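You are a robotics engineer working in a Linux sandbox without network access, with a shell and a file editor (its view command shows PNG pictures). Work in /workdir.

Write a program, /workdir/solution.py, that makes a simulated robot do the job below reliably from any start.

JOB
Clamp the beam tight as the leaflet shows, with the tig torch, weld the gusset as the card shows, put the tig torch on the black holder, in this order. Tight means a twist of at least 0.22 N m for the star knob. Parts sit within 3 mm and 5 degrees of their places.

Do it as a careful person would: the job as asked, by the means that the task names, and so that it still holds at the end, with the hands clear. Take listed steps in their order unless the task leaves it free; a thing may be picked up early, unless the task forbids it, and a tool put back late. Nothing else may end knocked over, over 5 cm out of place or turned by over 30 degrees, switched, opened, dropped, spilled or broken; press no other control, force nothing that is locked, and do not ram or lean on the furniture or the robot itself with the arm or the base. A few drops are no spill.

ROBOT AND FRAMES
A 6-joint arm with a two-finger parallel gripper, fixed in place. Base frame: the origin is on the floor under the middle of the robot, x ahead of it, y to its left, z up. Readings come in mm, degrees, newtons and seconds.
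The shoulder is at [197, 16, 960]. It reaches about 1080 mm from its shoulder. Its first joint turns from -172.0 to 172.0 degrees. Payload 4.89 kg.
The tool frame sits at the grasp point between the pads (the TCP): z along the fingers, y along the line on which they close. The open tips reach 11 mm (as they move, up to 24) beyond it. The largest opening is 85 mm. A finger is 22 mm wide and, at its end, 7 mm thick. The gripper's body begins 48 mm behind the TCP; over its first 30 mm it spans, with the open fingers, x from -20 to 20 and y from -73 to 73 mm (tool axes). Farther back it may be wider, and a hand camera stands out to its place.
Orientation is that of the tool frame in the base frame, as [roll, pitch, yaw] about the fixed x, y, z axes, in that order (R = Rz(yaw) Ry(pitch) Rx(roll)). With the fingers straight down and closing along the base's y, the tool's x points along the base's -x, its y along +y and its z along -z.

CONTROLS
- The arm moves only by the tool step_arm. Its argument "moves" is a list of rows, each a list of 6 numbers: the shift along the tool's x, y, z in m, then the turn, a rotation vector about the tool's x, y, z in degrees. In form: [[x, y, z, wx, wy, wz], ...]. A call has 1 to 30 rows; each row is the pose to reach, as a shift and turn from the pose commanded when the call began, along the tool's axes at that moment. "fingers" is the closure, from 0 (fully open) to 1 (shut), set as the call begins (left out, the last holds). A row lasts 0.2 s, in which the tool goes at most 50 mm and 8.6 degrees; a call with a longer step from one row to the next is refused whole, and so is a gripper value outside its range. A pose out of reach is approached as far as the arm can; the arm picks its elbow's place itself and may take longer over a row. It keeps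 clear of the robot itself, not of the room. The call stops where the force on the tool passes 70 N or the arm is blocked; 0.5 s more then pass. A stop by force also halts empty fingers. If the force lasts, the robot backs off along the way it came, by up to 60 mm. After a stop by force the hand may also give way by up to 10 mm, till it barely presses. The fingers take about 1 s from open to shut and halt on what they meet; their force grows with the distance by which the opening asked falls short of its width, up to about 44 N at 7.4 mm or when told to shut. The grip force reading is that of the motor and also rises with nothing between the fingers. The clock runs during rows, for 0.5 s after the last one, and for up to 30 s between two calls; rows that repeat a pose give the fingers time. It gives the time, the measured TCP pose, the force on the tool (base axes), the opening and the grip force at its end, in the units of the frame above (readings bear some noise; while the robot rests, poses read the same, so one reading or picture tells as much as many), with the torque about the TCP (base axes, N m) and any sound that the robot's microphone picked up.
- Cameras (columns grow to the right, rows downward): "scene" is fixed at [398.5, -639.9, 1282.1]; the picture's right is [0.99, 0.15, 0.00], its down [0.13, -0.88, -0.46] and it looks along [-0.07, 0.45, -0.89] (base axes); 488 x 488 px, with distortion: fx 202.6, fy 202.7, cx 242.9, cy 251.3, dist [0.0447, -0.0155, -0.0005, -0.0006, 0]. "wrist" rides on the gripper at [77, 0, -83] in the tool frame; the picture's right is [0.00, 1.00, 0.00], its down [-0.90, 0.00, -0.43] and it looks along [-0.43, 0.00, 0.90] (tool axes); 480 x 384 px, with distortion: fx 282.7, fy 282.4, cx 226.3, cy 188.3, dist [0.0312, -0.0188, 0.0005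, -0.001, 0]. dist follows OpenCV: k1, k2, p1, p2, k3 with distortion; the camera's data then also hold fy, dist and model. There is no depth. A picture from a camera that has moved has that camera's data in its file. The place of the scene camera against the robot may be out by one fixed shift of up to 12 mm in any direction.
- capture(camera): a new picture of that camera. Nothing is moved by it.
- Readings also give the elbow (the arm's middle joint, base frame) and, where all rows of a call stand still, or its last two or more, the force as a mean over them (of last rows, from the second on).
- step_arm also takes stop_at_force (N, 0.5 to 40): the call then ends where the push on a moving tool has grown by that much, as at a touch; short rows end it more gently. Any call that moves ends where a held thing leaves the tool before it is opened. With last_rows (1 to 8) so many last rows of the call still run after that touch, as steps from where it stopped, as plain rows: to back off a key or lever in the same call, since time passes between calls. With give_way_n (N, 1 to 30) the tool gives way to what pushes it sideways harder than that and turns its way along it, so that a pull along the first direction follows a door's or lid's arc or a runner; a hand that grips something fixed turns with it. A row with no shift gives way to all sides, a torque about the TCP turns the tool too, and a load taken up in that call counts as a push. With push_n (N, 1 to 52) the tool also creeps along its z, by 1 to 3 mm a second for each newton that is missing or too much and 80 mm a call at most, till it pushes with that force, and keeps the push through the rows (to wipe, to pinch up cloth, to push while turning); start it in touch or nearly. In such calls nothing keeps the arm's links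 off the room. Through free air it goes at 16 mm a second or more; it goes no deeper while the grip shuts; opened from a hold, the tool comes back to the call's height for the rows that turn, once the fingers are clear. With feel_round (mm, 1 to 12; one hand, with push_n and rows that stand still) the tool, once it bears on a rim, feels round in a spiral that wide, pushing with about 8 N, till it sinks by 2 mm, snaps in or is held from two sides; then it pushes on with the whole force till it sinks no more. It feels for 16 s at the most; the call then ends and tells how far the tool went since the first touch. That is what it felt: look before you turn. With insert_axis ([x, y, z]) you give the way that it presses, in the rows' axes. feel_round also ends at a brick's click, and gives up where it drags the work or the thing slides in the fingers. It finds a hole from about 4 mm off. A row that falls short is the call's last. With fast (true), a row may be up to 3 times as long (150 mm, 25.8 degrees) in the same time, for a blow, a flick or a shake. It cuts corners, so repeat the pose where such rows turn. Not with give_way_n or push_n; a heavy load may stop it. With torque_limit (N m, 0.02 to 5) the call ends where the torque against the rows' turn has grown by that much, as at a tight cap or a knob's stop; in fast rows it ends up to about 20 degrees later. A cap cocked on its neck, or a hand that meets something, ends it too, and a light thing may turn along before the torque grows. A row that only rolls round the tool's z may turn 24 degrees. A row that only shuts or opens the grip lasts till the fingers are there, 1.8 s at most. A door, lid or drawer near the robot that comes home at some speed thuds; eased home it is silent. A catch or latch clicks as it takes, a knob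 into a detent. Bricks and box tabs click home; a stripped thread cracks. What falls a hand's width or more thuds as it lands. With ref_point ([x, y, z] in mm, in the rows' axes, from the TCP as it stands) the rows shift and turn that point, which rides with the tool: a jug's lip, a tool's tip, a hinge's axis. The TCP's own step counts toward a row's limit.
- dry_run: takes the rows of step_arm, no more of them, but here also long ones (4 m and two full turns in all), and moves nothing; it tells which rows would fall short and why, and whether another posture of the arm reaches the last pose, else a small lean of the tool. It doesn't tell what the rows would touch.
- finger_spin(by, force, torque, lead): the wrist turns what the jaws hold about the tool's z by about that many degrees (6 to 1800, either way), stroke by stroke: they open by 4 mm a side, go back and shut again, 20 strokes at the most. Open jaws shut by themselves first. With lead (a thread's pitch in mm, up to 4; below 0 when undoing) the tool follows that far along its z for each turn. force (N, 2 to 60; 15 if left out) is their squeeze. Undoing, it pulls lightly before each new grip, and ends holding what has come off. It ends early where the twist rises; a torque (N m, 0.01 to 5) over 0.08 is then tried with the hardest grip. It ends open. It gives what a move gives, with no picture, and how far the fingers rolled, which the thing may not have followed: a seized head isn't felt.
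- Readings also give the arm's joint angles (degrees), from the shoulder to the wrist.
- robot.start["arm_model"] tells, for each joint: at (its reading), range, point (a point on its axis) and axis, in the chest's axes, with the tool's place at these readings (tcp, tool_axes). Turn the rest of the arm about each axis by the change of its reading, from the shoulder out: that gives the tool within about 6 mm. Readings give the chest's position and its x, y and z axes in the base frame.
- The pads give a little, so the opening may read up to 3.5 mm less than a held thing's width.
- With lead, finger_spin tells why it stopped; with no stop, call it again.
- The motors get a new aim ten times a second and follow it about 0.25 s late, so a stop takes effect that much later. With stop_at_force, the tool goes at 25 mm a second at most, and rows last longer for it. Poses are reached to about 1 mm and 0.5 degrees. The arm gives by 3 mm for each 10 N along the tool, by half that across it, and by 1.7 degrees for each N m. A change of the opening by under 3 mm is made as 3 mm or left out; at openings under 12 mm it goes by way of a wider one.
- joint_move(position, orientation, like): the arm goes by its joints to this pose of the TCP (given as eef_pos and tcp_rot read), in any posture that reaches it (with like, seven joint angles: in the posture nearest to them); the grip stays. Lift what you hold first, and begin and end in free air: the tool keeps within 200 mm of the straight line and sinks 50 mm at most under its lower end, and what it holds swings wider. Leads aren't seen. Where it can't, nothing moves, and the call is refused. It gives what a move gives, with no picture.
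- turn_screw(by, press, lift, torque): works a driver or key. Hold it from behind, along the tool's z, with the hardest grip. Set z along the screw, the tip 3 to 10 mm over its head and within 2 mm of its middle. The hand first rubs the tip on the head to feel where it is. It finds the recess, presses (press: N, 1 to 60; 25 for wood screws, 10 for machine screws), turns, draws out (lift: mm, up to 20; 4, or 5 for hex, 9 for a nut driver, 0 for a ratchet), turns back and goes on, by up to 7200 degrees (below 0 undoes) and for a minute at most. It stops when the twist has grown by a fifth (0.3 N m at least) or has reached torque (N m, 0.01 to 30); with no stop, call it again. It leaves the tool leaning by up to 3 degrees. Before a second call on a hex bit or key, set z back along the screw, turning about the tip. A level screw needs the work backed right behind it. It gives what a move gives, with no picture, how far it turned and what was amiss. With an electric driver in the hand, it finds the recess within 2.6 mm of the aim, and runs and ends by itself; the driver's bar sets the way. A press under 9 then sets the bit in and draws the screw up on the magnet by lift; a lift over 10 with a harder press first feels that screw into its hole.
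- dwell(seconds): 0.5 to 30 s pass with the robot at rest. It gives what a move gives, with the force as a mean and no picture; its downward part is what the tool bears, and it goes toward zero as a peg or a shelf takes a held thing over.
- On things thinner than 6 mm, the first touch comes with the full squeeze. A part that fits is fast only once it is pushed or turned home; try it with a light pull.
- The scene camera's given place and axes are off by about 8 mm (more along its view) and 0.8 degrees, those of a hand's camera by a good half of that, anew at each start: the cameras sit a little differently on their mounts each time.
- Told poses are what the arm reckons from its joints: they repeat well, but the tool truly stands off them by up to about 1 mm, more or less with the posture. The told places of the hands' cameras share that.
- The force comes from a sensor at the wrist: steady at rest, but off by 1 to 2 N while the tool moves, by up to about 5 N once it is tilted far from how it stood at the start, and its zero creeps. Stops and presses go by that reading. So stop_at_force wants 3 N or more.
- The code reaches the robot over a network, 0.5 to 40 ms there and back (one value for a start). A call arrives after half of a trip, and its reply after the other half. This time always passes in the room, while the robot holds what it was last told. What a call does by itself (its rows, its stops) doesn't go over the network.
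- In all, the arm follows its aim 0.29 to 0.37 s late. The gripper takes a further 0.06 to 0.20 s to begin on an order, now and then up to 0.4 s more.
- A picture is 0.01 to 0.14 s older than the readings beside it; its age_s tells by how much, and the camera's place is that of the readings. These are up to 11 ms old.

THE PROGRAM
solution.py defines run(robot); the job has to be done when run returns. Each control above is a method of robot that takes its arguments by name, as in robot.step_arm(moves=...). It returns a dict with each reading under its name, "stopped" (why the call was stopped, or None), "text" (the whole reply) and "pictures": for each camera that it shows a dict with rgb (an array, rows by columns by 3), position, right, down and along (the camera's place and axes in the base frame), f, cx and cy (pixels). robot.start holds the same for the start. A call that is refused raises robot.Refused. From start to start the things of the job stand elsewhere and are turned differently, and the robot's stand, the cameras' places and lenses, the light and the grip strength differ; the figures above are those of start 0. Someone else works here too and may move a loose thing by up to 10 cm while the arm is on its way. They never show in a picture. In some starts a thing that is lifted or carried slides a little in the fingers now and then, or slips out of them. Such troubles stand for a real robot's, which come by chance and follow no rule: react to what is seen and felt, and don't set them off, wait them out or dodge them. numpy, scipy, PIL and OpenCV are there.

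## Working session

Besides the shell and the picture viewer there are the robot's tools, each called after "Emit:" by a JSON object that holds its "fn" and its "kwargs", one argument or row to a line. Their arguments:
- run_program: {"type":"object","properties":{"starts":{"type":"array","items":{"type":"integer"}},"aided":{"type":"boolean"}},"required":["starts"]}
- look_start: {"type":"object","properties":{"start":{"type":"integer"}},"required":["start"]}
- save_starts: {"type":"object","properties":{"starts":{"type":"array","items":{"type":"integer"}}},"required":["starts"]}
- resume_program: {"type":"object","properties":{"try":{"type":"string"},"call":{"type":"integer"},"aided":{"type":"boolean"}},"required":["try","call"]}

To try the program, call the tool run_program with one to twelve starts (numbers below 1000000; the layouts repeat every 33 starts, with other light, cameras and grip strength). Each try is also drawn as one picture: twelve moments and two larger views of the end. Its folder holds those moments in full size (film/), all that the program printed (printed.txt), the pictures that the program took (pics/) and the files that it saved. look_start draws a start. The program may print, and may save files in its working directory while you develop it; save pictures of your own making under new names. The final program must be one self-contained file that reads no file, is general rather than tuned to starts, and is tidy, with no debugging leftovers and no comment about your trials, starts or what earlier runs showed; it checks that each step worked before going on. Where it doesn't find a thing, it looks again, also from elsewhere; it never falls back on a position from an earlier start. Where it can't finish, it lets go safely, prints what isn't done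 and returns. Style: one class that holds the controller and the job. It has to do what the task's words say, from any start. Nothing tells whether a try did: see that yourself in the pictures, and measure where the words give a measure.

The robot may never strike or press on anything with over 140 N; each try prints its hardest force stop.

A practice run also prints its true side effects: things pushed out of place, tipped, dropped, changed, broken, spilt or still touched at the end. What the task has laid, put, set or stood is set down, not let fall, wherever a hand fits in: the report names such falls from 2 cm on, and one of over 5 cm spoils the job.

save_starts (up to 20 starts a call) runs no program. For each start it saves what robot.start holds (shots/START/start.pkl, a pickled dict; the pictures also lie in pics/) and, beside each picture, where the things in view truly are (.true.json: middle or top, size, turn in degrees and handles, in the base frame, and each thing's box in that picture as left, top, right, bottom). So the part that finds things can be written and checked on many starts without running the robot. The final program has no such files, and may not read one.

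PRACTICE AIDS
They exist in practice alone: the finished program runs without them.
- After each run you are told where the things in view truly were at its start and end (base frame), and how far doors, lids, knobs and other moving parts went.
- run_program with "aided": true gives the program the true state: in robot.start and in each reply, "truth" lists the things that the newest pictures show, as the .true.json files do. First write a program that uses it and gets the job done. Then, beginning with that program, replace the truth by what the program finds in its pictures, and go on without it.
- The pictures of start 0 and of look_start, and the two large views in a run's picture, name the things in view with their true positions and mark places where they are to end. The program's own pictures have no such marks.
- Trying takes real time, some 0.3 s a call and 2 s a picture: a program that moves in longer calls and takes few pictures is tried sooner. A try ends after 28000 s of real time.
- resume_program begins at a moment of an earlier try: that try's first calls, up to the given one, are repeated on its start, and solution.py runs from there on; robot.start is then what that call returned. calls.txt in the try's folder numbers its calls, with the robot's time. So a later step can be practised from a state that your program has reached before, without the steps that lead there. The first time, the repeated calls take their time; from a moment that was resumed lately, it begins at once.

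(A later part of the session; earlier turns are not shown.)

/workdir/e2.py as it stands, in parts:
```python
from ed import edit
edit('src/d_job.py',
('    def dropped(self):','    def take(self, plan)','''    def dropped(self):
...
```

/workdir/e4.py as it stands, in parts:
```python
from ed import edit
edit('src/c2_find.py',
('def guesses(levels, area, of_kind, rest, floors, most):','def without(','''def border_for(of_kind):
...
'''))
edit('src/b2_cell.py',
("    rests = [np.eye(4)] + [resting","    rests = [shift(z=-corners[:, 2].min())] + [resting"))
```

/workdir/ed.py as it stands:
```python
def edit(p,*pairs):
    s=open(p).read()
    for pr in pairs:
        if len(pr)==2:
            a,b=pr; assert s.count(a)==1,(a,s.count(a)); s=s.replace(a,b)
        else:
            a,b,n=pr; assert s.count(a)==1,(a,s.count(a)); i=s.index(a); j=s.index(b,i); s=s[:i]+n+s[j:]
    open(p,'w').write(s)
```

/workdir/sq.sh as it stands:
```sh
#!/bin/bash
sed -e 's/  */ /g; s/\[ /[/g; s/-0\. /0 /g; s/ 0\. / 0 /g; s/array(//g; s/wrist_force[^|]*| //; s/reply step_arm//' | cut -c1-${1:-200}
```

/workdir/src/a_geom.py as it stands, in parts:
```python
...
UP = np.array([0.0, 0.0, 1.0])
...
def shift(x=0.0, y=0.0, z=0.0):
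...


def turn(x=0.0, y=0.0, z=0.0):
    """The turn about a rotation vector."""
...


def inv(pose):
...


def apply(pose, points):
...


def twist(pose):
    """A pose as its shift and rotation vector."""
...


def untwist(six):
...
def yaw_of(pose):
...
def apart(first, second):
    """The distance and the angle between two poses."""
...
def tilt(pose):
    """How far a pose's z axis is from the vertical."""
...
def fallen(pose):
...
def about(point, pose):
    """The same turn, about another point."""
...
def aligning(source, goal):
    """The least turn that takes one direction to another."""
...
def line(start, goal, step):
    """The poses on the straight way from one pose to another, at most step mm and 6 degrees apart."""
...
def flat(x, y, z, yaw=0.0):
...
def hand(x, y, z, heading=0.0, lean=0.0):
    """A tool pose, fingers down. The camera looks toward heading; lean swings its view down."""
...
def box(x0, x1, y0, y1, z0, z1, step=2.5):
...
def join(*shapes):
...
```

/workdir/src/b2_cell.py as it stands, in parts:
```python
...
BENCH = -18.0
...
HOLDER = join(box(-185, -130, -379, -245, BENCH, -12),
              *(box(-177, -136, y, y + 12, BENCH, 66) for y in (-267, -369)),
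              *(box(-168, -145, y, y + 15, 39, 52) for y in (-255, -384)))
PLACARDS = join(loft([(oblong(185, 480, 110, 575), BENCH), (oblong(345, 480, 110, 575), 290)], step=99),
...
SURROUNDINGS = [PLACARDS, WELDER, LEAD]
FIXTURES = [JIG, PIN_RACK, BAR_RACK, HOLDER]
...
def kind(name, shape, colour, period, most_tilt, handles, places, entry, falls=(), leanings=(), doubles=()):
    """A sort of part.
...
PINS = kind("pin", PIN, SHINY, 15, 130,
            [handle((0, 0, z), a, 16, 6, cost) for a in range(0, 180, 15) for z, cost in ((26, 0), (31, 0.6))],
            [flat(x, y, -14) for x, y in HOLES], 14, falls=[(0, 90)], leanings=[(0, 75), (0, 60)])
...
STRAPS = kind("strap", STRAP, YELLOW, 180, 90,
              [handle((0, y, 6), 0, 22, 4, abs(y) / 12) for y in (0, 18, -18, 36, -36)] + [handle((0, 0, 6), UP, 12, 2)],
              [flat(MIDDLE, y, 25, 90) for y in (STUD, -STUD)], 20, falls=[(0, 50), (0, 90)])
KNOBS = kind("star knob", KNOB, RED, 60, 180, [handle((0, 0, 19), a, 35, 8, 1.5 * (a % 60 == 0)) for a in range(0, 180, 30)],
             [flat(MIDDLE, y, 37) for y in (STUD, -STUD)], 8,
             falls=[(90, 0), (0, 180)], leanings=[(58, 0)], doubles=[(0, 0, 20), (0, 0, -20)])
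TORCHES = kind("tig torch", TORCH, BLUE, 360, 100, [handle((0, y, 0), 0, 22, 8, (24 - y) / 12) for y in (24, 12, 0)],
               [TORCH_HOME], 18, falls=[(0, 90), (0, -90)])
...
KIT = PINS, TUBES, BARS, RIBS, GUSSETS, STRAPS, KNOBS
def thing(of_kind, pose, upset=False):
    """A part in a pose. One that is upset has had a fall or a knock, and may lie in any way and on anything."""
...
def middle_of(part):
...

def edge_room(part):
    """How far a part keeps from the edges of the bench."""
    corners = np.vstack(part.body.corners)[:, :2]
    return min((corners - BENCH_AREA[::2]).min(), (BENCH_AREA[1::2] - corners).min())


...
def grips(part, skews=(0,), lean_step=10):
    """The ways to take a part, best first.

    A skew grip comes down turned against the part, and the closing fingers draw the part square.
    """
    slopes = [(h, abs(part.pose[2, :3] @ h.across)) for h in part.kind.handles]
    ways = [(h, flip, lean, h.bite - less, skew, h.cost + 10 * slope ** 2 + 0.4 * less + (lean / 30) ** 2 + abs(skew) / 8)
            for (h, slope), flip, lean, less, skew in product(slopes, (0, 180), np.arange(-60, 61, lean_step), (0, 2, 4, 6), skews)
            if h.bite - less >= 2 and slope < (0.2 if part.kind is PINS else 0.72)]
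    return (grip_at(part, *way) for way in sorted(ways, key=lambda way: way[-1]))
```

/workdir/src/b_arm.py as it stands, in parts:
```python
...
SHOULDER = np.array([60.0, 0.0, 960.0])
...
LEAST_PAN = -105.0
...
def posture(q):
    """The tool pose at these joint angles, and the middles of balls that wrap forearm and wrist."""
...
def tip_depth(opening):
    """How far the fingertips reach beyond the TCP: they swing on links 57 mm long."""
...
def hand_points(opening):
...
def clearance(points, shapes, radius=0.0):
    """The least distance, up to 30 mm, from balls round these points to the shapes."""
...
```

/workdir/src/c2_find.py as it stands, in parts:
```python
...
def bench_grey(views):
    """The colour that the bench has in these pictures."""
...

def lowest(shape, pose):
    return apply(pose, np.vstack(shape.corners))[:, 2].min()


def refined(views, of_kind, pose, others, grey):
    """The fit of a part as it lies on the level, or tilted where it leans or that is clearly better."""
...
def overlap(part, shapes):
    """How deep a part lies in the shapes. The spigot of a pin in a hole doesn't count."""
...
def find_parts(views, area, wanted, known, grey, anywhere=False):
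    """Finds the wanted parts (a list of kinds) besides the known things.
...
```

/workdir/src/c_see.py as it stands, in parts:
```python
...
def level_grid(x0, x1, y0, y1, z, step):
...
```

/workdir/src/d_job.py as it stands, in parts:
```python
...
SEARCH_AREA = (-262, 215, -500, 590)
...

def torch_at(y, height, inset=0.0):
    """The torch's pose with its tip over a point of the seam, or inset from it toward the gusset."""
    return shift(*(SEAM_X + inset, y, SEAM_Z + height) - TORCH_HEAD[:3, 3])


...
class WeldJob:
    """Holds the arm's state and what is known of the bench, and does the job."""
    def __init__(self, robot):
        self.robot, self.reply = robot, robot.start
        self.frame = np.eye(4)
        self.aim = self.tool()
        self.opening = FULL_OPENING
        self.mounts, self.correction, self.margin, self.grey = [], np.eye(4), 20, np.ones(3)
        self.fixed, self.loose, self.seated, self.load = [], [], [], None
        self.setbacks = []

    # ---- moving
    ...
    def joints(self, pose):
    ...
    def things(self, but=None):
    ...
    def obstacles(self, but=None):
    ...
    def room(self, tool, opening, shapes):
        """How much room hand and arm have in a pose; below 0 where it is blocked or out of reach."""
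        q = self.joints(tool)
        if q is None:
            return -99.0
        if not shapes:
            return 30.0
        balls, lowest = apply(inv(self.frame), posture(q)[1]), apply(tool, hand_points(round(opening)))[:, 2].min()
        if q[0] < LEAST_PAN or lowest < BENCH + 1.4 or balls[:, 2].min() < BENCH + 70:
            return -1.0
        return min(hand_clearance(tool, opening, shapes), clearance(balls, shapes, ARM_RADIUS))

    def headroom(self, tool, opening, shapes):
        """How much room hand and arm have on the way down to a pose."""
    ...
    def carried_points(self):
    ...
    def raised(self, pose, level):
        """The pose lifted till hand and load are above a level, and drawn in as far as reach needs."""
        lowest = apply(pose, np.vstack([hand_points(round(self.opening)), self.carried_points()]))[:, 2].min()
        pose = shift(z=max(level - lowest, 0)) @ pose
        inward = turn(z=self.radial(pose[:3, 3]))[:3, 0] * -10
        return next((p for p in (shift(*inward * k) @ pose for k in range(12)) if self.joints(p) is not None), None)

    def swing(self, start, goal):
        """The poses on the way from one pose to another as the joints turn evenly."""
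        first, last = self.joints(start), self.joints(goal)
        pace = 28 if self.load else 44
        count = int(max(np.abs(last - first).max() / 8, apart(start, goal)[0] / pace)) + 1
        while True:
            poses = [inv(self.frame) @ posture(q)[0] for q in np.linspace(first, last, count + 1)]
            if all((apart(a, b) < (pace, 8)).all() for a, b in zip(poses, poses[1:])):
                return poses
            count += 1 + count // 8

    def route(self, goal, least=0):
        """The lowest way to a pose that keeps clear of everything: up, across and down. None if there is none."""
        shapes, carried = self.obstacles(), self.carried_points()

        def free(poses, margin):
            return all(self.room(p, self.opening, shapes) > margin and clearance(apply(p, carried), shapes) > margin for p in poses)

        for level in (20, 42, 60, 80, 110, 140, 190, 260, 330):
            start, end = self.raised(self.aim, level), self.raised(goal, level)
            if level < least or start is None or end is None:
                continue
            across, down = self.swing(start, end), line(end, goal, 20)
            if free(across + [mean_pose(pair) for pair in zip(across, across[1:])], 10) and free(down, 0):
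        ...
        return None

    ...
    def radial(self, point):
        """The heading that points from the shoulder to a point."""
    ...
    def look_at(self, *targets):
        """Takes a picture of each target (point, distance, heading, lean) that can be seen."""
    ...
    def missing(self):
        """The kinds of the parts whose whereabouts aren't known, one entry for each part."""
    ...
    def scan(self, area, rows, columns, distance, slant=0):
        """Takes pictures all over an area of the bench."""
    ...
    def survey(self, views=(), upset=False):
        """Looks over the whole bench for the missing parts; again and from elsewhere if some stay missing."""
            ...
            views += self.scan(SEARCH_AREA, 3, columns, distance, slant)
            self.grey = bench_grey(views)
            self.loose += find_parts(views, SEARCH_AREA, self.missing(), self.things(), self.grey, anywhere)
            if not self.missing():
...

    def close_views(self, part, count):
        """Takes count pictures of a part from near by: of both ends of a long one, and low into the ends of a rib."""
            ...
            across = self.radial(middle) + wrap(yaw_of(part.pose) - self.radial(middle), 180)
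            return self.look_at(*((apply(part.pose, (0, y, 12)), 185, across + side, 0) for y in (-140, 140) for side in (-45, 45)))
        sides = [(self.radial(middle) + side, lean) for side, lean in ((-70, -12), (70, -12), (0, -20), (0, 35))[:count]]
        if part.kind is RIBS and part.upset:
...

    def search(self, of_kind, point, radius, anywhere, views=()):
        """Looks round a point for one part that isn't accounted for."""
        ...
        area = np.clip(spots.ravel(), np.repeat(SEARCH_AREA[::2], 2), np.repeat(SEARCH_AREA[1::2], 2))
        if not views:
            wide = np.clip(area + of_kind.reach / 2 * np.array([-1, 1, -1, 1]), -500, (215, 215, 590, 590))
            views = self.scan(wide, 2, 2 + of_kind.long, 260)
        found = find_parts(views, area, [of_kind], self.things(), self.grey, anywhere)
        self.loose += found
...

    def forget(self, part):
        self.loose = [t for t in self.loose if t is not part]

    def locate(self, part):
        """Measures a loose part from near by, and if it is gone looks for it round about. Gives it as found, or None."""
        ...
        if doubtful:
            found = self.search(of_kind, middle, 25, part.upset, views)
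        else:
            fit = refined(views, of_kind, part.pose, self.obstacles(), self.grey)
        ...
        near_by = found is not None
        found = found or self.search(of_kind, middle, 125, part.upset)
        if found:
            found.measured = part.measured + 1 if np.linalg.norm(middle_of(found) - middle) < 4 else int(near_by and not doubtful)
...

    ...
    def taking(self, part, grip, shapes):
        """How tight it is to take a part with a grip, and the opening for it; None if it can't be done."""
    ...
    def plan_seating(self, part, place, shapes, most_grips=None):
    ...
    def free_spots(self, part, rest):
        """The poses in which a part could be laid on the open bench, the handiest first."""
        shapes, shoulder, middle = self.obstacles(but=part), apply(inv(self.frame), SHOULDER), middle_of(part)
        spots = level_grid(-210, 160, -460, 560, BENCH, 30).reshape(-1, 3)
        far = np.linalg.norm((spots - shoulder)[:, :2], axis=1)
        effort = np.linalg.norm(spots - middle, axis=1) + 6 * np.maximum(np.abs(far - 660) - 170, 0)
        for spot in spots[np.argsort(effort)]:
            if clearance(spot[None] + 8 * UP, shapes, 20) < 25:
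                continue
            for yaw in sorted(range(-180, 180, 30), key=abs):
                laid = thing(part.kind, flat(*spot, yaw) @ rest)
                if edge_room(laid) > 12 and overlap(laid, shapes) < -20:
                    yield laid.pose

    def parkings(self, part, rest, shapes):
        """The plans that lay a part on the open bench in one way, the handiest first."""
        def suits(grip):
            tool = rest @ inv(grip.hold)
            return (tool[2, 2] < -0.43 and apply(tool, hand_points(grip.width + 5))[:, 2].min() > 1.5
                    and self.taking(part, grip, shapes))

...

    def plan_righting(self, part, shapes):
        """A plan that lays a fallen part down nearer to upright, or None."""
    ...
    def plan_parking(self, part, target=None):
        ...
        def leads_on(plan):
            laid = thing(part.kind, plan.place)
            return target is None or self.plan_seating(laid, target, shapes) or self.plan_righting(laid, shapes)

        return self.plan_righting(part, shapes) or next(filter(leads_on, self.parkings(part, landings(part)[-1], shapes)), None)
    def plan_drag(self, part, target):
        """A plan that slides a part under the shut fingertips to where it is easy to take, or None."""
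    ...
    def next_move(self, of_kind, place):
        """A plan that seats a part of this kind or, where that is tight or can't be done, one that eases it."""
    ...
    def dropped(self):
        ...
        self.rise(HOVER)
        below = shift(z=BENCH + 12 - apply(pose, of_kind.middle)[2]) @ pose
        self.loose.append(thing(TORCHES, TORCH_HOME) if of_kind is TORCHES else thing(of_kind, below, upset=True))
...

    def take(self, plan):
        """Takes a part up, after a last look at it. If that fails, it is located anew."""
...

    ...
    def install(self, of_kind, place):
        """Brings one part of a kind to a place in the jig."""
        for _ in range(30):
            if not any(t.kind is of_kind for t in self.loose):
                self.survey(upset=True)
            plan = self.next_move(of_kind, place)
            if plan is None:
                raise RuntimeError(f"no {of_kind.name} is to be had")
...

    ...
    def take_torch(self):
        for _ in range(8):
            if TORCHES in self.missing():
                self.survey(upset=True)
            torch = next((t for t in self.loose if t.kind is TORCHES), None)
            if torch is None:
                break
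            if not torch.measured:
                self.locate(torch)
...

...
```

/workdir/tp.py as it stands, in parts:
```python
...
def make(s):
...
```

```bash
cd /workdir && export OMP_NUM_THREADS=1 && cat > e5.py <<'E'
from ed import edit
edit('src/b2_cell.py',
('''              *(box(-177, -136, y, y + 12, BENCH, 66) for y in (-267, -369)),
''','''              *(box(x0, x1, y, y + 12, BENCH, top) for y in (-267, -369)
                for x0, x1, top in ((-177, -136, 49), (-177, -173, 66), (-140, -136, 66))),
'''),
("if h.bite - less >= 2 and slope < (0.2 if part.kind is PINS else 0.72)]",
 "if h.bite - less >= 2 and slope < (0.2 if part.kind is PINS else 0.72) and (h.width <= 25 or not skew)]"),
('''def edge_room(part):''','''def lowest(shape, pose):
    return apply(pose, np.vstack(shape.corners))[:, 2].min()


def edge_room(part):'''))
edit('src/c2_find.py',
('''def lowest(shape, pose):
    return apply(pose, np.vstack(shape.corners))[:, 2].min()


''',''))
edit('src/d_job.py',
('''        """The pose lifted till hand and load are above a level, and drawn in as far as reach needs."""
        lowest = apply''','    def swing(','''        """The pose lifted till hand and load are above a level, and drawn in or righted as far as reach needs."""
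        bottom = apply(pose, np.vstack([hand_points(round(self.opening)), self.carried_points()]))[:, 2].min()
        pose = shift(z=max(level - bottom, 0)) @ pose
        inward, righting = turn(z=self.radial(pose[:3, 3]))[:3, 0] * -10, twist(aligning(pose[:3, 2], -UP))
        poses = (shift(*inward * k) @ about(pose[:3, 3], untwist(righting * share)) @ pose for share in (0, 0.3, 1) for k in range(12))
        return next((p for p in poses if self.joints(p) is not None), None)

'''),
('''        balls, lowest = apply(inv(self.frame), posture(q)[1]), apply(tool, hand_points(round(opening)))[:, 2].min()
        if q[0] < LEAST_PAN or lowest < BENCH''','''        balls, bottom = apply(inv(self.frame), posture(q)[1]), apply(tool, hand_points(round(opening)))[:, 2].min()
        if q[0] < LEAST_PAN or bottom < BENCH'''),
("for level in (20, 42, 60,","for level in (30, 45, 60,"),
('''            self.grey = bench_grey(views)
''','''            if not views:
                raise RuntimeError("the camera can't be brought over the bench")
            self.grey = bench_grey(views)
'''),
('''            return self.look_at(*((apply(part.pose, (0, y, 12)), 185, across + side, 0) for y in (-140, 140) for side in (-45, 45)))
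''','''            return self.look_at(*((apply(part.pose, (0, y, 12)), 185, across + side, lean)
                                  for y in (-140, 140) for side, lean in ((-35, -8), (35, 30))))
'''),
('    def search(self, of_kind, point, radius, anywhere, views=()):','    def forget(','''    def search(self, of_kind, area, views, anywhere):
        """Finds one part that isn't accounted for in an area of these views."""
        found = find_parts(views, area, [of_kind], self.things(), self.grey, anywhere) if views else []
        self.loose += found
        return found[0] if found else None

'''),
('''            found = self.search(of_kind, middle, 25, part.upset, views)
''','''            found = self.search(of_kind, area_round(middle, 45 if part.upset else 15), views, part.upset)
'''),
('''        found = found or self.search(of_kind, middle, 125, part.upset)
''','''        if not near_by:
            views += self.scan(area_round(middle, 125 + of_kind.reach / 2), 2, 2 + of_kind.long, 260)
            found = self.search(of_kind, area_round(middle, 125), views, part.upset)
'''),
('''def torch_at(y,''','''def area_round(point, radius):
    """The part of the bench within a square round a point."""
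    sides = np.add.outer(point[:2], (-radius, radius)).ravel()
    return np.clip(sides, np.repeat(SEARCH_AREA[::2], 2), np.repeat(SEARCH_AREA[1::2], 2))


def torch_at(y,'''),
('''        """The poses in which a part could be laid on the open bench, the handiest first."""''','    def parkings(',
'''        """The poses in which a part could be laid on the open bench, the handiest first.

        A part that has yet to be righted needs more room round it.
        """
        shapes, shoulder, middle = self.obstacles(but=part), apply(inv(self.frame), SHOULDER), middle_of(part)
        spots = level_grid(-210, 160, -460, 560, BENCH, 30).reshape(-1, 3)
        far = np.linalg.norm((spots - shoulder)[:, :2], axis=1)
        effort = np.linalg.norm(spots - middle, axis=1) + 6 * np.maximum(np.abs(far - 660) - 170, 0)
        if fallen(rest):
            effort -= [6 * clearance(spot[None] + 8 * UP, shapes, 70) for spot in spots]
        for spot in spots[np.argsort(effort)]:
            if clearance(spot[None] + 8 * UP, shapes, 20) < 25:
                continue
            for yaw in sorted(range(-180, 180, 30), key=abs):
                laid = thing(part.kind, flat(*spot, yaw) @ rest)
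                if edge_room(laid) > (40 if fallen(part.pose) else 12) and overlap(laid, shapes) < -20:
                    yield laid.pose

'''),
('''            return target is None or self.plan_seating(laid, target, shapes) or self.plan_righting(laid, shapes)
''','''            return apart(laid.pose, part.pose)[0] > 40 and (
                target is None or self.plan_seating(laid, target, shapes) or self.plan_righting(laid, shapes))
'''),
('''        below = shift(z=BENCH + 12''','    def take(','''        falling = (thing(of_kind, shift(z=-3 * k) @ pose, upset=True) for k in count())
        self.loose.append(next(t for t in falling if lowest(of_kind.shape, t.pose) < BENCH + 2 or overlap(t, self.obstacles()) > 0))
        self.locate(self.loose[-1])
        return True

'''),
('''        for _ in range(30):
            if not any(t.kind is of_kind for t in self.loose):
                self.survey(upset=True)
            plan = self.next_move(of_kind, place)
''','''        for _ in range(30):
            self.account_for(of_kind)
            plan = self.next_move(of_kind, place)
'''),
('''    def close_views(self''','''    def account_for(self, of_kind):
        """Looks over the whole bench if a part of this kind has gone missing."""
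        if of_kind in self.missing() and self.surveys_left:
            self.surveys_left -= 1
            self.survey(upset=True)
        if of_kind in self.missing():
            raise RuntimeError(f"a {of_kind.name} isn't to be found")

    def close_views(self'''),
("        self.setbacks = []\n","        self.setbacks, self.surveys_left = [], 4\n"),
('''            if TORCHES in self.missing():
                self.survey(upset=True)
            torch = next((t for t in self.loose if t.kind is TORCHES), None)
            if torch is None:
                break
''','''            self.account_for(TORCHES)
            torch = next(t for t in self.loose if t.kind is TORCHES)
'''))
E
python3 e5.py; grep -n "count" src/*.py | grep -v "^src/\(d_job0\|d_job1\|run\|x\|explore\)" | head -40
```

```text
src/a_geom.py:97:    count = int(max(apart(start, goal) / (step, 6))) + 1
src/a_geom.py:98:    return [start @ untwist(way * (k + 1) / count) for k in range(count)]
src/a_geom.py:126:    count = max(1, int(round(np.linalg.norm(b - a) / step)))
src/a_geom.py:127:    points = a + (np.arange(count)[:, None] + 0.5) / count * (b - a)
src/a_geom.py:128:    return np.c_[points, np.tile(np.r_[unit(b - a), n1, n2, smooth], (count, 1))]
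src/a_geom.py:132:    """The convex solid through a stack of (outline, z); the outlines run counterclockwise."""
src/a_geom.py:134:    count = len(rings[0])
src/a_geom.py:136:    faces = [np.tile([0, 0, -1.0], (count, 1)), *sides, np.tile([0, 0, 1.0], (count, 1))]
src/a_geom.py:139:        for i in range(count):
src/a_geom.py:140:            samples.append(edge(ring[i], ring[(i + 1) % count], faces[k][i], faces[k + 1][i], 0, step))
src/a_geom.py:152:def circle(radius, count=24, x=0.0, y=0.0):
src/a_geom.py:153:    angles = np.arange(count) * 2 * np.pi / count
src/c2_find.py:15:    """How near pixels come to a colour, from 0 to 1. A glint counts as shiny metal."""
src/c2_find.py:52:    share = np.cumsum(np.bincount(group)[group] ** -0.5)
src/c2_find.py:109:def best_views(views, points, count):
src/c2_find.py:112:    return {k for k in np.argsort(merits)[-count:] if merits[k] > 0.1 * max(merits)}
src/c2_find.py:209:    """How deep a part lies in the shapes. The spigot of a pin in a hole doesn't count."""
src/c2_find.py:216:def likeliest(options, of_kind, count, each):
src/c2_find.py:217:    """The poses of the count best guesses, with no more than each of them at one spot."""
src/c2_find.py:221:        if len(poses) < count and (np.linalg.norm((spots - spot)[:, :2], axis=1) < 15).sum() < each:
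src/c_see.py:127:    moved = lambda x: axes @ untwist(np.bincount(loose, x, 6)) @ rest
src/c_see.py:197:    return Record(jig=flat(*x[:4]), mount=untwist(x[4:]), error=np.median(np.abs(misfit(x))), count=len(seen))
src/d_job.py:9:PROBES = [(0, 0)] + [radius * way for radius, count in ((1.6, 4), (3.2, 8)) for way in circle(1, count)]
src/d_job.py:127:        count = int(max(np.abs(last - first).max() / 8, apart(start, goal)[0] / pace)) + 1
src/d_job.py:129:            poses = [inv(self.frame) @ posture(q)[0] for q in np.linspace(first, last, count + 1)]
src/d_job.py:132:            count += 1 + count // 8
src/d_job.py:217:                jig, count = found[0] if found else (None, 0)
src/d_job.py:218:                if count >= 5:
src/d_job.py:220:                if count < needed:
src/d_job.py:271:    def account_for(self, of_kind):
src/d_job.py:279:    def close_views(self, part, count):
src/d_job.py:280:        """Takes count pictures of a part from near by: of both ends of a long one, and low into the ends of a rib."""
src/d_job.py:286:        sides = [(self.radial(middle) + side, lean) for side, lean in ((-70, -12), (70, -12), (0, -20), (0, 35))[:count]]
src/d_job.py:293:        """Finds one part that isn't accounted for in an area of these views."""
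src/d_job.py:486:        falling = (thing(of_kind, shift(z=-3 * k) @ pose, upset=True) for k in count())
src/d_job.py:640:            self.account_for(of_kind)
src/d_job.py:715:            self.account_for(TORCHES)
```

```bash
cd /workdir && export OMP_NUM_THREADS=1 && sed -i 's/upset=True) for k in count())/upset=True) for k in range(300))/' src/d_job.py && (python3 tp.py $(seq 0 2 32) > /tmp/a.txt 2>&1 & python3 tp.py $(seq 1 2 31) > /tmp/b.txt 2>&1; wait; cat /tmp/a.txt /tmp/b.txt | sort -n | ./sq.sh 330)
```

```text
0 9s flat bar[-101. -80.] c5.4 l10/10 sk0 gap7.0 2s | PUSH strap[-231. -320.] by [0. 120.] l0 c3.8 3s
1 9s pin[-159. 31.] c3.4 l30/34 sk0 gap7.0 3s | strap[-62. -273.] c2.2 l20/20 sk0 gap2.5 1s
2 8s pin[-98. 76.] c9.5 l30/54 sk0 gap7.0 1s | square tube[-173. 108.] c2.0 l10/10 sk0 gap4.5 0s | PUSH strap[-79. -309.] by [17. -10.] l0 c2.9 2s | PARK star knob[44. -343.] c3.1 l35/35 sk0 gap7.0 0s
3 4s star knob[-209. -286.] c2.0 l0/0 sk0 gap7.0 0s
4 11s PARK pin[115. 193.] c0.0 l0/0 sk0 gap7.0 1s | pin[-120. 350.] c6.6 l50/40 sk0 gap7.0 1s | strap[44. -404.] c2.1 l30/30 sk0 gap7.0 1s | PUSH strap[-101. -214.] by [-20. 35.] l0 c3.2 3s | PARK star knob[133. -315.] c6.7 l35/35 sk0 gap7.0 2s
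5 5s ['strap'] PARK star knob[157. -38.] c2.9 l20/20 sk0 gap7.0 0s
6 3s ['pin'] PARK star knob[141. -332.] c1.4 l25/25 sk0 gap7.0 0s
7 4s flat bar[-35. 224.] c2.5 l0/0 sk0 gap3.0 0s
8 7s PUSH strap[-84. -256.] by [17. -10.] l0 c3.0 3s
9 4s 
10 5s pin[-10. 234.] c9.1 l30/60 sk0 gap2.5 1s
11 7s PARK pin[101. 126.] c0.1 l0/0 sk0 gap7.0 1s | pin[60. 530.] c7.7 l30/60 sk0 gap7.0 0s | flat bar[-39. 218.] c6.5 l20/20 sk0 gap3.0 1s | PARK star knob[133. -331.] c0.5 l15/15 sk0 gap7.0 0s
12 5s strap[-84. -276.] c4.5 l20/20 sk0 gap2.5 1s
13 4s pin[35. 438.] c7.6 l30/60 sk0 gap7.0 1s | strap[87. -239.] c2.2 l30/30 sk0 gap7.0 0s | PARK star knob[148. -52.] c0.1 l5/5 sk0 gap7.0 0s | PARK star knob[-9. -437.] c0.2 l8/8 sk0 gap7.0 0s
14 6s PUSH rib[169. 140.] by [-20. 0.] l0 c3.2 2s
15 4s rib[124. 314.] c1.9 l10/10 sk0 gap2.5 1s | PARK star knob[74. -357.] c0.1 l5/5 sk0 gap7.0 0s
16 2s ['pin', 'pin'] 
17 3s PARK star knob[63. -295.] c1.2 l23/23 sk0 gap7.0 0s
18 15s flat bar[-94. -34.] c7.5 l0/0 sk0 gap3.0 3s | strap[-78. -277.] c2.2 l30/30 sk0 gap7.0 1s | PUSH strap[193. -346.] by [-35. 20.] l20 c3.6 9s
19 2s ['star knob'] 
20 5s PARK pin[-98. 24.] c0.3 l10/2 sk0 gap7.0 2s | pin[-180. 470.] c7.1 l40/50 sk0 gap7.0 1s
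21 4s PARK rib[136. 343.] c2.2 l23/23 sk0 gap7.0 1s | PARK star knob[151. -104.] c0.6 l15/15 sk0 gap7.0 0s
22 29s PARK strap[98. -317.] c2.7 l18/18 sk15 gap10.3 12s | FAIL strap [[-103., -267., -12.])]
23 7s PUSH strap[-71. -219.] by [0. -20.] l10 c3.2 4s
24 13s PARK pin[107. 74.] c0.2 l0/0 sk0 gap7.0 3s | pin[150. 20.] c6.8 l50/40 sk0 gap7.0 1s | PARK rib[82. 232.] c3.7 l23/23 sk0 gap7.0 4s | strap[-73. -335.] c2.1 l20/20 sk0 gap4.5 0s
25 3s 
26 2s PARK star knob[88. -239.] c0.1 l2/2 sk0 gap7.0 0s
27 8s PUSH strap[-227. -297.] by [0. 120.] l0 c4.1 3s | PARK star knob[68. -391.] c0.7 l12/12 sk0 gap7.0 0s
28 4s ['star knob'] 
29 3s ['pin'] 
30 7s PARK pin[102. 438.] c0.3 l0/0 sk0 gap7.0 1s | pin[-90. 530.] c7.1 l40/50 sk0 gap7.0 1s | PUSH strap[78. -366.] by [-87. 50.] l30 c5.0 2s | PARK star knob[89. -265.] c1.6 l15/15 sk0 gap7.0 0s
31 9s PARK pin[-171. 139.] c0.1 l0/3 sk0 gap7.0 2s | pin[-120. 500.] c7.1 l40/50 sk0 gap7.0 1s | flat bar[-102. -128.] c2.4 l20/20 sk0 gap3.0 0s | PARK strap[106. -261.] c7.2 l38/37 sk30 gap15.1 2s | PARK star knob[-21. -271.] c0.1 l5/5 sk0 gap7.0 0s
32 14s ['pin'] PUSH strap[-100. -385.] by [35. -20.] l0 c3.0 12s
```

```bash
cd /workdir && export OMP_NUM_THREADS=1 && grep -n "plan\|=====" runs/023_start22/dev.txt | grep -A4 strap | cut -c1-200; sed -n 1,30p off.py; python3 - <<'E'
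from tp import *
j=make(22)
for t in j.loose: print(t.kind.name,np.round(np.r_[t.pose[:3,3],yaw_of(t.pose)],1))
E
```

```text
# offline helpers: rebuild views from logs
import pickle,glob,sys,numpy as np,cv2
np.set_printoptions(suppress=True,linewidth=200,precision=2)
def load_src(*names):
    g={'__name__':'sol'}
    for n in names: exec(compile(open(f'/workdir/src/{n}.py').read(),n,'exec'),g)
    return g
from lay import layout
LOGS={int(f.split('start')[1].split('/')[0]):f for f in sorted(glob.glob('/workdir/runs/009_start*/log.pkl')+glob.glob('/workdir/runs/010_start*/log.pkl'))}
tig torch [-156.5 -312.    60.     0. ]
pin [ 101.7  298.8  -18.5 -160. ]
pin [125.7 213.8 -18.5 -72. ]
pin [139.7 453.8 -18.5  -8. ]
pin [-161.3  427.8  -18.5 -172. ]
pin [-88.3 420.8 -18.5 170. ]
pin [-71.3 468.8 -18.5 160. ]
square tube [-184.3   28.8  -18.5   -2. ]
flat bar [-127.3   18.8  -14.5    0. ]
rib [147.7 129.8 -18.5 -40. ]
rib [ -63.3  331.8  -18.5 -176. ]
gusset [-145.3  276.8  -18.   113. ]
strap [  97.7 -317.2  -18.   -25. ]
strap [-103.3 -267.2  -18.    -3. ]
star knob [ -46.3 -261.2  -18.5   27. ]
star knob [  26.7 -349.2  -18.5  -71. ]
```

```bash
cd /workdir && export OMP_NUM_THREADS=1 && grep -A12 "===== strap" runs/022_start22/dev.txt | grep "plan\|==\|loc" | cut -c1-200; cat > w16.py <<'E'
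from tp import *
j=make(22)
j.loose=[t for t in j.loose if t.kind in(STRAPS,KNOBS,TORCHES)]
j.loose.pop(1)
s=j.loose[1]; print(s.pose[:3,3])
for k in KIT[:5]: j.seated+=[thing(k,p) for p in k.places]
j.seated.append(thing(STRAPS,STRAPS.places[0]))
G=WeldJob.plan.__globals__
for name,H in (('new',HOLDER),('old',join(box(-185, -130, -379, -245, BENCH, -12),*(box(-177, -136, y, y + 12, BENCH, 66) for y in (-267, -369)),*(box(-168, -145, y, y + 15, 39, 52) for y in (-255, -384))))):
    j.fixed=FIXTURES[:3]+[H]+SURROUNDINGS; sh=j.obstacles(but=s)
    for pl in STRAPS.places:
        p=j.plan_seating(s,pl,sh); d=j.plan_drag(s,pl)
        print(name,p and p.cost,d and (d.cost,d.place[:2,3]))
    top=np.r_[middle_of(s)[:2],-6]
    tools = [hand(*top, yaw_of(s.pose) + heading, lean) @ shift(11 * np.sign(lean), 0, -tip_depth(0)) for lean in (0, 10, -10, 20, -20, 30, -30, 40, -40) for heading in range(0, 360, 30)]
    print(np.array([j.room(t,0,sh) for t in tools]).reshape(9,12).round()); print(np.array([j.headroom(t,0,sh) for t in tools]).reshape(9,12).round())
E
python3 w16.py
```

```text
[246 t=403] ===== strap [   8.5 -105. ]
[246 t=403] plan PARK [ -60.  -370.   -18.   154.5    0. ] strap [  97.7 -315.9  -18.   154.5    0. ] c2.9 lean 20/20 skew 15 open 43/30 28s
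[251 t=441] locate strap [  97.7 -315.9  -18.   154.5    0. ] -> close [array([  98. , -316. ,  -18. ,  154.6,    0. ])] d[ 0.2 -0.1  0.   0.   0.  -0. ] sup 0.72 col 0.85 seen 254
[251 t=441] plan PARK [ -60.  -370.   -18.   154.6    0. ] strap [  98.  -316.   -18.   154.6    0. ] c2.9 lean 20/20 skew 15 open 43/30 5s
[270 t=478] locate strap [ -60.  -370.   -18.   154.6    0. ] -> close [array([ -60.9, -370.1,  -18. ,  154.8,    0. ])] d[ 0.2 -0.   0.   0.   0.   0. ] sup 0.72 col 0.88 seen 268
[270 t=478] plan  strap [ -60.9 -370.1  -18.   154.8    0. ] c0.4 lean 10/10 skew 0 open 36/30 0s
[336 t=576] ===== strap [  8.5 105. ]
[336 t=576] plan PUSH [-102.6 -266.1  -18.   176.6    0. ] [-111.5 -415.8  -18.   176.6    0. ]
[341 t=618] locate strap [-102.6 -266.1  -18.   176.6    0. ] -> close [array([-102.5, -266.1,  -18. ,  176.6,    0. ])] d[ 0.  0.  0.  0.  0. -0.] sup 0.81 col 0.89 seen 253
[341 t=618] plan PUSH [-102.5 -266.1  -18.   176.6    0. ] [-111.4 -415.9  -18.   176.6    0. ]
[354 t=683] locate strap [-112.2 -415.6  -18.   176.6    0. ] -> close [array([-110.2, -412.9,  -18. ,  177.3,    0. ])] d[-0. -0.  0.  0.  0.  0.] sup 0.77 col 0.78 seen 262
[354 t=683] plan  strap [-110.2 -412.9  -18.   177.3    0. ] c0.2 lean 0/0 skew 0 open 36/30 0s
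[365 t=700] locate strap [-110.2 -412.9  -18.   177.3    0. ] -> close [array([-110.2, -412.7,  -18. ,  177.3,    0. ])] d[ 0.1 -0.1  0.   0.   0.   0. ] sup 0.79 col 0.79 seen 262
[365 t=700] plan  strap [-110.2 -412.7  -18.   177.3    0. ] c0.5 lean 0/0 skew 0 open 36/30 0s
[-103.3 -267.2  -18. ]
new None None
new None None
[[  8.   0.  -7.  -7.  -7. -99.  12.   0.  -7.  -7.  -7.  -6.]
 [ 10.   2.  -4.  -8.  -9. -99.   9.  -1.  -8.  -6.  -7.  -3.]
 [  9.  -1.  -8.  -6.  -7. -99.  10.   2.  -4.  -8.  -9.  -7.]
 [ 12.  11.  -3.  -8.  -9. -99.  -3.  -8.  -9.  -6.  -4.   7.]
 [ -3.  -8.  -9.  -6.  -4. -99.  12.  11.  -3.  -8.  -9.  -8.]
 [ 13.  12.   1. -11. -14. -99. -14. -15. -10.  -7.  -2.  13.]
 [-14. -15. -19.  -7.  -2. -99.  13.  12.   1. -11. -14. -12.]
 [ 13.  13.   8. -11. -16. -99. -20. -19. -10.  -8.  -0. -99.]
 [-20. -19. -13.  -8.  -0. -99.  13.  12.  -7. -11. -16. -18.]]
[[ 16.   4.  -1.  -2.  -1. -99.  16.   4.  -1.  -2.  -1.  10.]
 [ 11.   4.  -1.  -2.   1. -99.  14.   2.  -1.  -2.  -3.   6.]
 [ 14.   2.  -1.  -2.  -3. -99.  11.   4.  -1.  -2.   1.  10.]
 [  9.   8.  -1.  -6.  -6. -99.   7.  -5.  -6.  -2.   5.  10.]
 [  7.  -5.  -6.  -2.   5. -99.   9.   8.  -1.  -6.  -6.   3.]
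 [ 13.  10.   3.  -8.  -6. -99.  -4.  -5.  -7.  -2.   9.  10.]
 [ -4.  -5.  -7.  -2.   9. -99.  13.  10.   3.  -8.  -6.  -5.]
 [ 11.   9.  10.  -8. -18. -99. -20.  -9.  -9.  -7.   9. -99.]
 [-20.  -9. -13.  -7.   9. -99.  11.   9.   6.  -8. -18. -12.]]
old None None
old None None
[[  8.   0.  -7.  -7.  -7. -99.  12.   0.  -7.  -7.  -7.  -6.]
 [ 10.   2.  -5.  -8.  -9. -99.   9.  -1.  -8.  -6.  -7.  -3.]
 [  9.  -1.  -8.  -6.  -7. -99.  10.   2.  -5.  -8.  -9.  -7.]
 [ 12.  11.  -3.  -8.  -9. -99.  -3.  -7.  -9.  -6.  -4.   7.]
 [ -3.  -7.  -9.  -6.  -4. -99.  12.  11.  -3.  -8.  -9.  -8.]
 [ 13.  12.   1. -11. -14. -99. -14. -15. -10.  -7.  -2.  13.]
 [-14. -15. -19.  -7.  -2. -99.  13.  12.   1. -11. -14. -10.]
 [ 13.  13.   8. -11. -16. -99. -20. -19. -10.  -8.  -0. -99.]
 [-20. -19. -13.  -8.  -0. -99.  13.  12.  -7. -11. -16. -18.]]
[[ 16.   4.  -5.  -2.  -1. -99.  16.   4.  -5.  -2.  -1.  10.]
 [ 11.   4.  -2.  -2.   1. -99.  14.   2.  -4.  -2.  -3.   6.]
 [ 14.   2.  -4.  -2.  -3. -99.  11.   4.  -2.  -2.   1.  10.]
 [  9.   8.  -3.  -6.  -6. -99.   7.  -5.  -6.  -2.   5.  10.]
 [  7.  -5.  -6.  -2.   5. -99.   9.   8.  -3.  -6.  -6.   3.]
 [ 13.  12.   3.  -8.  -6. -99.  -4.  -5.  -7.  -2.   9.  12.]
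 [ -4.  -5.  -7.  -2.   9. -99.  13.  12.   3.  -8.  -6.  -5.]
 [ 15.  14.  10.  -8. -18. -99. -20.  -9.  -9.  -7.   9. -99.]
 [-20.  -9. -13.  -7.   9. -99.  15.  14.   6.  -8. -18. -12.]]
```

```bash
cd /workdir && export OMP_NUM_THREADS=1 && cat >> w16.py <<'E'
print('----')
j.fixed=FIXTURES+SURROUNDINGS; sh=j.obstacles(but=s)
for way in (s.pose[:3,1],-s.pose[:3,1]):
  for d in range(20,201,20):
    m=thing(STRAPS,shift(*way*d)@s.pose); on=j.plan_seating(m,STRAPS.places[1],sh,30)
    print(m.pose[:2,3].round(),round(overlap(m,sh),1),round(edge_room(m)),on and round(on.cost,1),[(round(min(j.room(p,0,sh) for p in line(t,shift(*way*d)@t,10))),round(j.headroom(shift(*way*d)@t,0,sh))) for t in (tools[0],tools[6],tools[12],tools[30])])
E
python3 w16.py | sed -n '/----/,$p'
```

```text
----
[-102. -247.] -12.1 136 None [(5, 16), (11, 16), (10, 11), (10, 11)]
[-101. -227.] -11.0 137 None [(5, 17), (11, 17), (10, 11), (10, 11)]
[-100. -207.] -10.0 138 None [(5, 14), (11, 14), (10, 14), (10, 14)]
[ -99. -187.] -8.9 139 None [(5, 14), (11, 14), (10, 21), (10, 21)]
[ -98. -167.] -7.9 140 None [(5, 14), (11, 14), (10, 21), (10, 21)]
[ -97. -147.] -2.1 141 None [(5, 14), (10, 14), (10, 20), (10, 20)]
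[ -96. -127.] -1.9 142 None [(5, 14), (9, 14), (10, 18), (10, 18)]
[ -95. -107.] -2.2 143 None [(3, 14), (3, 14), (-2, 16), (-2, 16)]
[-94. -87.] -2.0 144 None [(3, 14), (3, 14), (-2, 16), (-2, 16)]
[-93. -67.] -2.1 145 None [(3, 14), (3, 14), (-2, 16), (-2, 16)]
[-104. -287.] -11.5 134 None [(12, 16), (12, 16), (9, 11), (9, 11)]
[-105. -307.] -10.4 133 None [(7, 16), (7, 16), (8, 11), (8, 11)]
[-106. -327.] -9.4 132 None [(7, 11), (7, 11), (8, 8), (8, 8)]
[-107. -347.] -9.2 131 None [(7, 11), (7, 11), (6, 6), (6, 6)]
[-109. -367.] -9.4 129 None [(7, 11), (7, 11), (5, 5), (5, 5)]
[-110. -387.] -9.1 109 None [(7, 11), (7, 11), (5, 7), (5, 7)]
[-111. -407.] -9.3 89 None [(7, 11), (7, 11), (5, 7), (5, 7)]
[-112. -427.] -9.0 70 None [(7, 16), (7, 16), (5, 12), (5, 12)]
[-113. -447.] -3.7 50 None [(7, 15), (7, 15), (5, 11), (5, 11)]
[-114. -467.] 6.8 30 None [(7, 9), (7, 9), (3, 4), (3, 4)]
```

```bash
cd /workdir && export OMP_NUM_THREADS=1 && cat > w16.py <<'E'
from tp import *
j=make(22)
j.loose=[t for t in j.loose if t.kind in(STRAPS,KNOBS,TORCHES)]
j.loose.pop(1)
s=j.loose[1]; print(s.pose[:3,3])
for k in KIT[:5]: j.seated+=[thing(k,p) for p in k.places]
j.seated.append(thing(STRAPS,STRAPS.places[1]))
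sh=j.obstacles(but=s)
for d in (120,140,160,180):
    m=thing(STRAPS,shift(*-s.pose[:3,1]*d)@s.pose)
    on=j.plan_seating(m,STRAPS.places[0],sh)
    print(d,m.pose[:2,3],on and (on.cost,tilt(on.grip.tool),on.grip.hold[:3,3]))
    for g in islice(grips(m),12): print('  ',round(g.cost,2),round(tilt(g.tool)),round(yaw_of(g.tool)),j.taking(m,g,sh),round(j.room(g.tool,36,sh),1),j.joints(g.tool))
E
python3 w16.py | cut -c1-150
```

```text
[-103.3 -267.2  -18. ]
120 [-109.58 -387.04] None
   0.0 0 -93 None -13.0 [ -47.19   54.82   65.32  120.14   90.   -134.19]
   0.0 0 87 None -13.0 [-47.19  54.82  65.32 120.14  90.    45.81]
   0.11 10 -93 None -13.8 [ -49.5    57.88   57.4   107.99   83.13 -136.93]
   0.11 10 -93 None -17.1 [ -44.71   52.87   71.69  131.25   97.45 -132.14]
   0.11 10 87 None -17.1 [-44.71  52.87  71.69 131.25  97.45  47.86]
   0.11 10 87 None -13.8 [-49.5   57.88  57.4  107.99  83.13  43.07]
   0.44 20 -93 None -12.3 [ -51.35   61.93   48.68   95.4    76.86 -140.12]
   0.44 20 -93 None -14.8 [ -42.41   52.54   76.19  141.74  105.32 -131.17]
   0.44 20 87 None -14.8 [-42.41  52.54  76.19 141.74 105.32  48.83]
   0.44 20 87 None -12.3 [-51.35  61.93  48.68  95.4   76.86  39.88]
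   0.8 0 -93 None -11.0 [ -47.19   54.68   65.28  119.95   90.   -134.19]
   0.8 0 87 None -11.0 [-47.19  54.68  65.28 119.95  90.    45.81]
140 [-110.63 -407.01] None
   0.0 0 -93 None -14.3 [ -48.22   56.35   62.22  118.57   90.   -135.22]
   0.0 0 87 None -14.3 [-48.22  56.35  62.22 118.57  90.    44.78]
   0.11 10 -93 None -3.1 [ -50.45   59.72   53.66  105.98   83.26 -137.89]
   0.11 10 -93 None -13.2 [ -45.81   54.18   69.04  130.05   97.32 -133.25]
   0.11 10 87 None -13.2 [-45.81  54.18  69.04 130.05  97.32  46.75]
   0.11 10 87 None -3.1 [-50.45  59.72  53.66 105.98  83.26  42.11]
   0.44 20 -93 None -4.9 [ -52.25   64.2    44.03   92.82   77.1  -141.  ]
   0.44 20 -93 None -12.8 [ -43.59   53.71   73.83  140.86  105.05 -132.36]
   0.44 20 87 None -12.8 [-43.59  53.71  73.83 140.86 105.05  47.64]
   0.44 20 87 None -4.9 [-52.25  64.2   44.03  92.82  77.1   39.  ]
   0.8 0 -93 None -12.3 [ -48.22   56.21   62.18  118.39   90.   -135.22]
   0.8 0 87 None -12.3 [-48.22  56.21  62.18 118.39  90.    44.78]
160 [-111.67 -426.98] None
   0.0 0 -93 None -4.0 [ -49.21   58.     58.88  116.88   90.   -136.21]
   0.0 0 87 None -4.0 [-49.21  58.    58.88 116.88  90.    43.79]
   0.11 10 -93 None -6.8 [ -51.37   61.73   49.57  103.79   83.38 -138.81]
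   0.11 10 -93 None -9.3 [ -46.88   55.58   66.21  128.76   97.19 -134.32]
   0.11 10 87 None -9.3 [-46.88  55.58  66.21 128.76  97.19  45.68]
   0.11 10 87 None -6.8 [-51.37  61.73  49.57 103.79  83.38  41.19]
   0.44 20 -93 None -6.8 [ -53.11   66.78   38.74   89.92   77.33 -141.85]
   0.44 20 -93 None -16.3 [ -44.73   54.95   71.31  139.88  104.79 -133.5 ]
   0.44 20 87 None -16.3 [-44.73  54.95  71.31 139.88 104.79  46.5 ]
   0.44 20 87 None -6.8 [-53.11  66.78  38.74  89.92  77.33  38.15]
   0.8 0 -93 None -4.2 [ -49.21   57.85   58.85  116.7    90.   -136.21]
   0.8 0 87 None -4.2 [-49.21  57.85  58.85 116.7   90.    43.79]
180 [-112.72 -446.95] None
   0.0 0 -93 None -6.4 [ -50.18   59.77   55.27  115.05   90.   -137.18]
   0.0 0 87 None -6.4 [-50.18  59.77  55.27 115.05  90.    42.82]
   0.11 10 -93 None -5.0 [ -52.27   63.95   45.03  101.37   83.49 -139.7 ]
   0.11 10 -93 None -4.4 [ -47.92   57.08   63.17  127.34   97.06 -135.36]
   0.11 10 87 None -4.4 [-47.92  57.08  63.17 127.34  97.06  44.64]
   0.11 10 87 None -5.0 [-52.27  63.95  45.03 101.37  83.49  40.3 ]
   0.44 20 -93 None -5.7 [ -53.95   69.81   32.52   86.55   77.56 -142.68]
   0.44 20 -93 None -5.9 [ -45.83   56.28   68.62  138.79  104.53 -134.61]
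   0.44 20 87 None -5.9 [-45.83  56.28  68.62 138.79 104.53  45.39]
   0.44 20 87 None -5.7 [-53.95  69.81  32.52  86.55  77.56  37.32]
   0.8 0 -93 None -6.4 [ -50.18   59.63   55.23  114.87   90.   -137.18]
   0.8 0 87 None -6.4 [-50.18  59.63  55.23 114.87  90.    42.82]
```

```bash
cd /workdir && sed -n '/^\[354 /,/^\[385 /p' runs/022_start22/dev.txt | cut -c1-260 | head -30; cat runs/023_start22/dev.txt | cut -c1-200 | head -20
```

```text
[354 t=683] locate strap [-112.2 -415.6  -18.   176.6    0. ] -> close [array([-110.2, -412.9,  -18. ,  177.3,    0. ])] d[-0. -0.  0.  0.  0.  0.] sup 0.77 col 0.78 seen 262
[354 t=683] plan  strap [-110.2 -412.9  -18.   177.3    0. ] c0.2 lean 0/0 skew 0 open 36/30 0s
[357 t=688]   hover strap d[ 0.  -0.3  0.   0.   0.  -0.1] sup 0.88 col 0.87 seen 113
[359 t=691]    felt at [ 0.7 -0.  30.4] F [1.8 1.1 4.3] T [-5. 32. -2.]
[365 t=700] locate strap [-110.2 -412.9  -18.   177.3    0. ] -> close [array([-110.2, -412.7,  -18. ,  177.3,    0. ])] d[ 0.1 -0.1  0.   0.   0.   0. ] sup 0.79 col 0.79 seen 262
[365 t=700]   take False 84.8
[365 t=700] plan  strap [-110.2 -412.7  -18.   177.3    0. ] c0.5 lean 0/0 skew 0 open 36/30 0s
[368 t=707]   hover strap d[-0.2 -0.1  0.   0.   0.   0. ] sup 0.82 col 0.74 seen 114
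[370 t=710]    felt at [-0.3 -1.9  2.3] F [-0.3 -4.6  2.4] T [11. 14. 25.]
[372 t=712]   grasped [-0.3  0.3  0.8 -0.1  0.2  0.2] sup 0.86 w 22.0 true [-0.9  0.   0.1] tilt 0/0
[373 t=713]   take True 22.0 hold dev [-0.4  0.   2.9  0.   0.   0. ]
[375 t=720]   held [ 0.1  0.  -0.2  0.   0.1 -0. ] sup 0.91 w 22.0 true [ 0.3  0.2 -0. ] tilt 0/0 
[377 t=726]    felt at [ 0.3 -0.6  3.9] F [0.  0.6 0.9] T [-5.  6.  2.]
[377 t=726]   lower True [-0.6 -0.4 -0.1 -0.2  0.  -0.2]
[380 t=728]   sits strap d[ 0.1  0.2  0.   0.   0.  -0.4] sup 0.83 col 0.84 seen 106
[380 t=728] ===== star knob [   8.5 -105. ]
[380 t=728] plan  star knob [ -45.5 -260.1  -18.    26.6    0. ] c0.1 lean 0/0 skew 0 open 49/43 0s
[383 t=734]   hover star knob d[-0.  -0.   0.   0.   0.  -0.5] sup 0.63 col 0.85 seen 102
[387 t=738]   grasped [-1.3  0.3  0.8  0.   0.5  0.1] sup 0.55 w 35.3 true [ 0.   0.1 -0.4] tilt 0/0
[388 t=740]   take True 35.3 hold dev [-0.2  0.   0.3  0.  -0.   0. ]
[390 t=743]   held [-0.7 -0.1  0.7 -0.   1.3 -0. ] sup 0.61 w 35.3 true [-0.4  0.4  0.2] tilt 0/0 
[392 t=746]    felt at [-0.1 -0.6 11.6] F [0.5 0.1 1.1] T [-3. 15.  1.]
[392 t=746]   lower True [-0.6 -0.3  7.6 -0.1  0.1  0.1]
[393 t=746]    reply step_arm eef_pos: [809.0, -204.9, 836.9] | tcp_rot: [-179.9, 1.1, 179.7] | wrist_force: [1.1, 0.6, 2.5] | mean force: [0.1, -0.48, 8.39] | width: 35.3 | the tool went since the first touch: [-0.4, 0.0, -0.1] | stopped in row 3: it sank and
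[394 t=752]    reply finger_spin eef_pos: [810.1, -204.6, 833.2] | tcp_rot: [179.0, -0.5, 0.5] | wrist_force: [0.5, 0.1, 0.7] | mean force: [0.62, 0.18, 0.57] | width: 52.0 | fingers rolled: 1080.0 | strokes: 7
[396 t=823]    reply finger_spin eef_pos: [810.5, -204.6, 832.6] | tcp_rot: [179.3, 0.0, 1.1] | wrist_force: [0.7, 0.4, 0.7] | mean force: [0.72, 0.58, 0.64] | width: 52.0 | fingers rolled: 900.0 | strokes: 6
[398 t=892]    reply finger_spin eef_pos: [809.9, -204.7, 830.0] | tcp_rot: [179.9, 0.3, 137.9] | wrist_force: [0.4, 0.6, 0.3] | mean force: [0.49, 0.51, 0.27] | width: 52.0 | fingers rolled: 200.0 | strokes: 4 | stopped: the twist at the wrist rose to the tor
[398 t=929]   TIGHT True h 0.7
[401 t=932] ===== star knob [  8.5 105. ]
[401 t=932] plan  star knob [  27.1 -348.4  -18.    49.1    0. ] c0.3 lean 0/0 skew 0 open 49/43 0s
[0 t=576] [-102.6 -266.1  -18.   176.6    0. ]
[0 t=576] room 13.029932404410175 17.062729445569175
[2 t=584] True
[3 t=584] truth [(array([   8.8, -105.7,   30.9]), 90.0), (array([-102.2, -266.7,  -12.1]), -3.0)]
[5 t=588]    felt at [ 0.3 -0.   2.8] F [0.5 0.3 0.8] T [-8.  3.  1.]
[6 t=588]    reply step_arm eef_pos: [708.7, -380.2, 775.8] | tcp_rot: [-179.9, 0.0, 0.1] | wrist_force: [-1.5, 3.5, 6.5] | width: 0.0
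[6 t=590] True [ -92.5 -280.9   17.7] [-1.5, 3.5, 6.5]
[7 t=590] truth [(array([   8.8, -105.7,   30.9]), 90.0), (array([ -93.2, -279.7,  -12.1]), -3.0)]
[8 t=590]    reply step_arm eef_pos: [718.8, -394.4, 775.8] | tcp_rot: [-179.9, 0.0, 0.1] | wrist_force: [-3.3, 5.0, 12.9] | width: 0.0
[8 t=592] True [ -82.4 -295.1   17.7] [-3.3, 5.0, 12.9]
[9 t=592] truth [(array([   8.8, -105.7,   30.9]), 90.0), (array([ -82.2, -293.7,  -12.1]), -3.0)]
[10 t=592]    reply step_arm eef_pos: [719.9, -410.6, 775.9] | tcp_rot: [179.9, -0.1, 0.1] | wrist_force: [-1.1, 4.5, 18.8] | width: 0.0
[10 t=594] True [ -81.3 -311.3   17.8] [-1.1, 4.5, 18.8]
[11 t=594] truth [(array([   8.8, -105.7,   30.9]), 90.0), (array([ -81.2, -310.7,  -12.1]), -3.0)]
[13 t=595] truth [(array([   8.8, -105.7,   30.9]), 90.0), (array([ -81.2, -310.7,  -12.1]), -3.0)]
```

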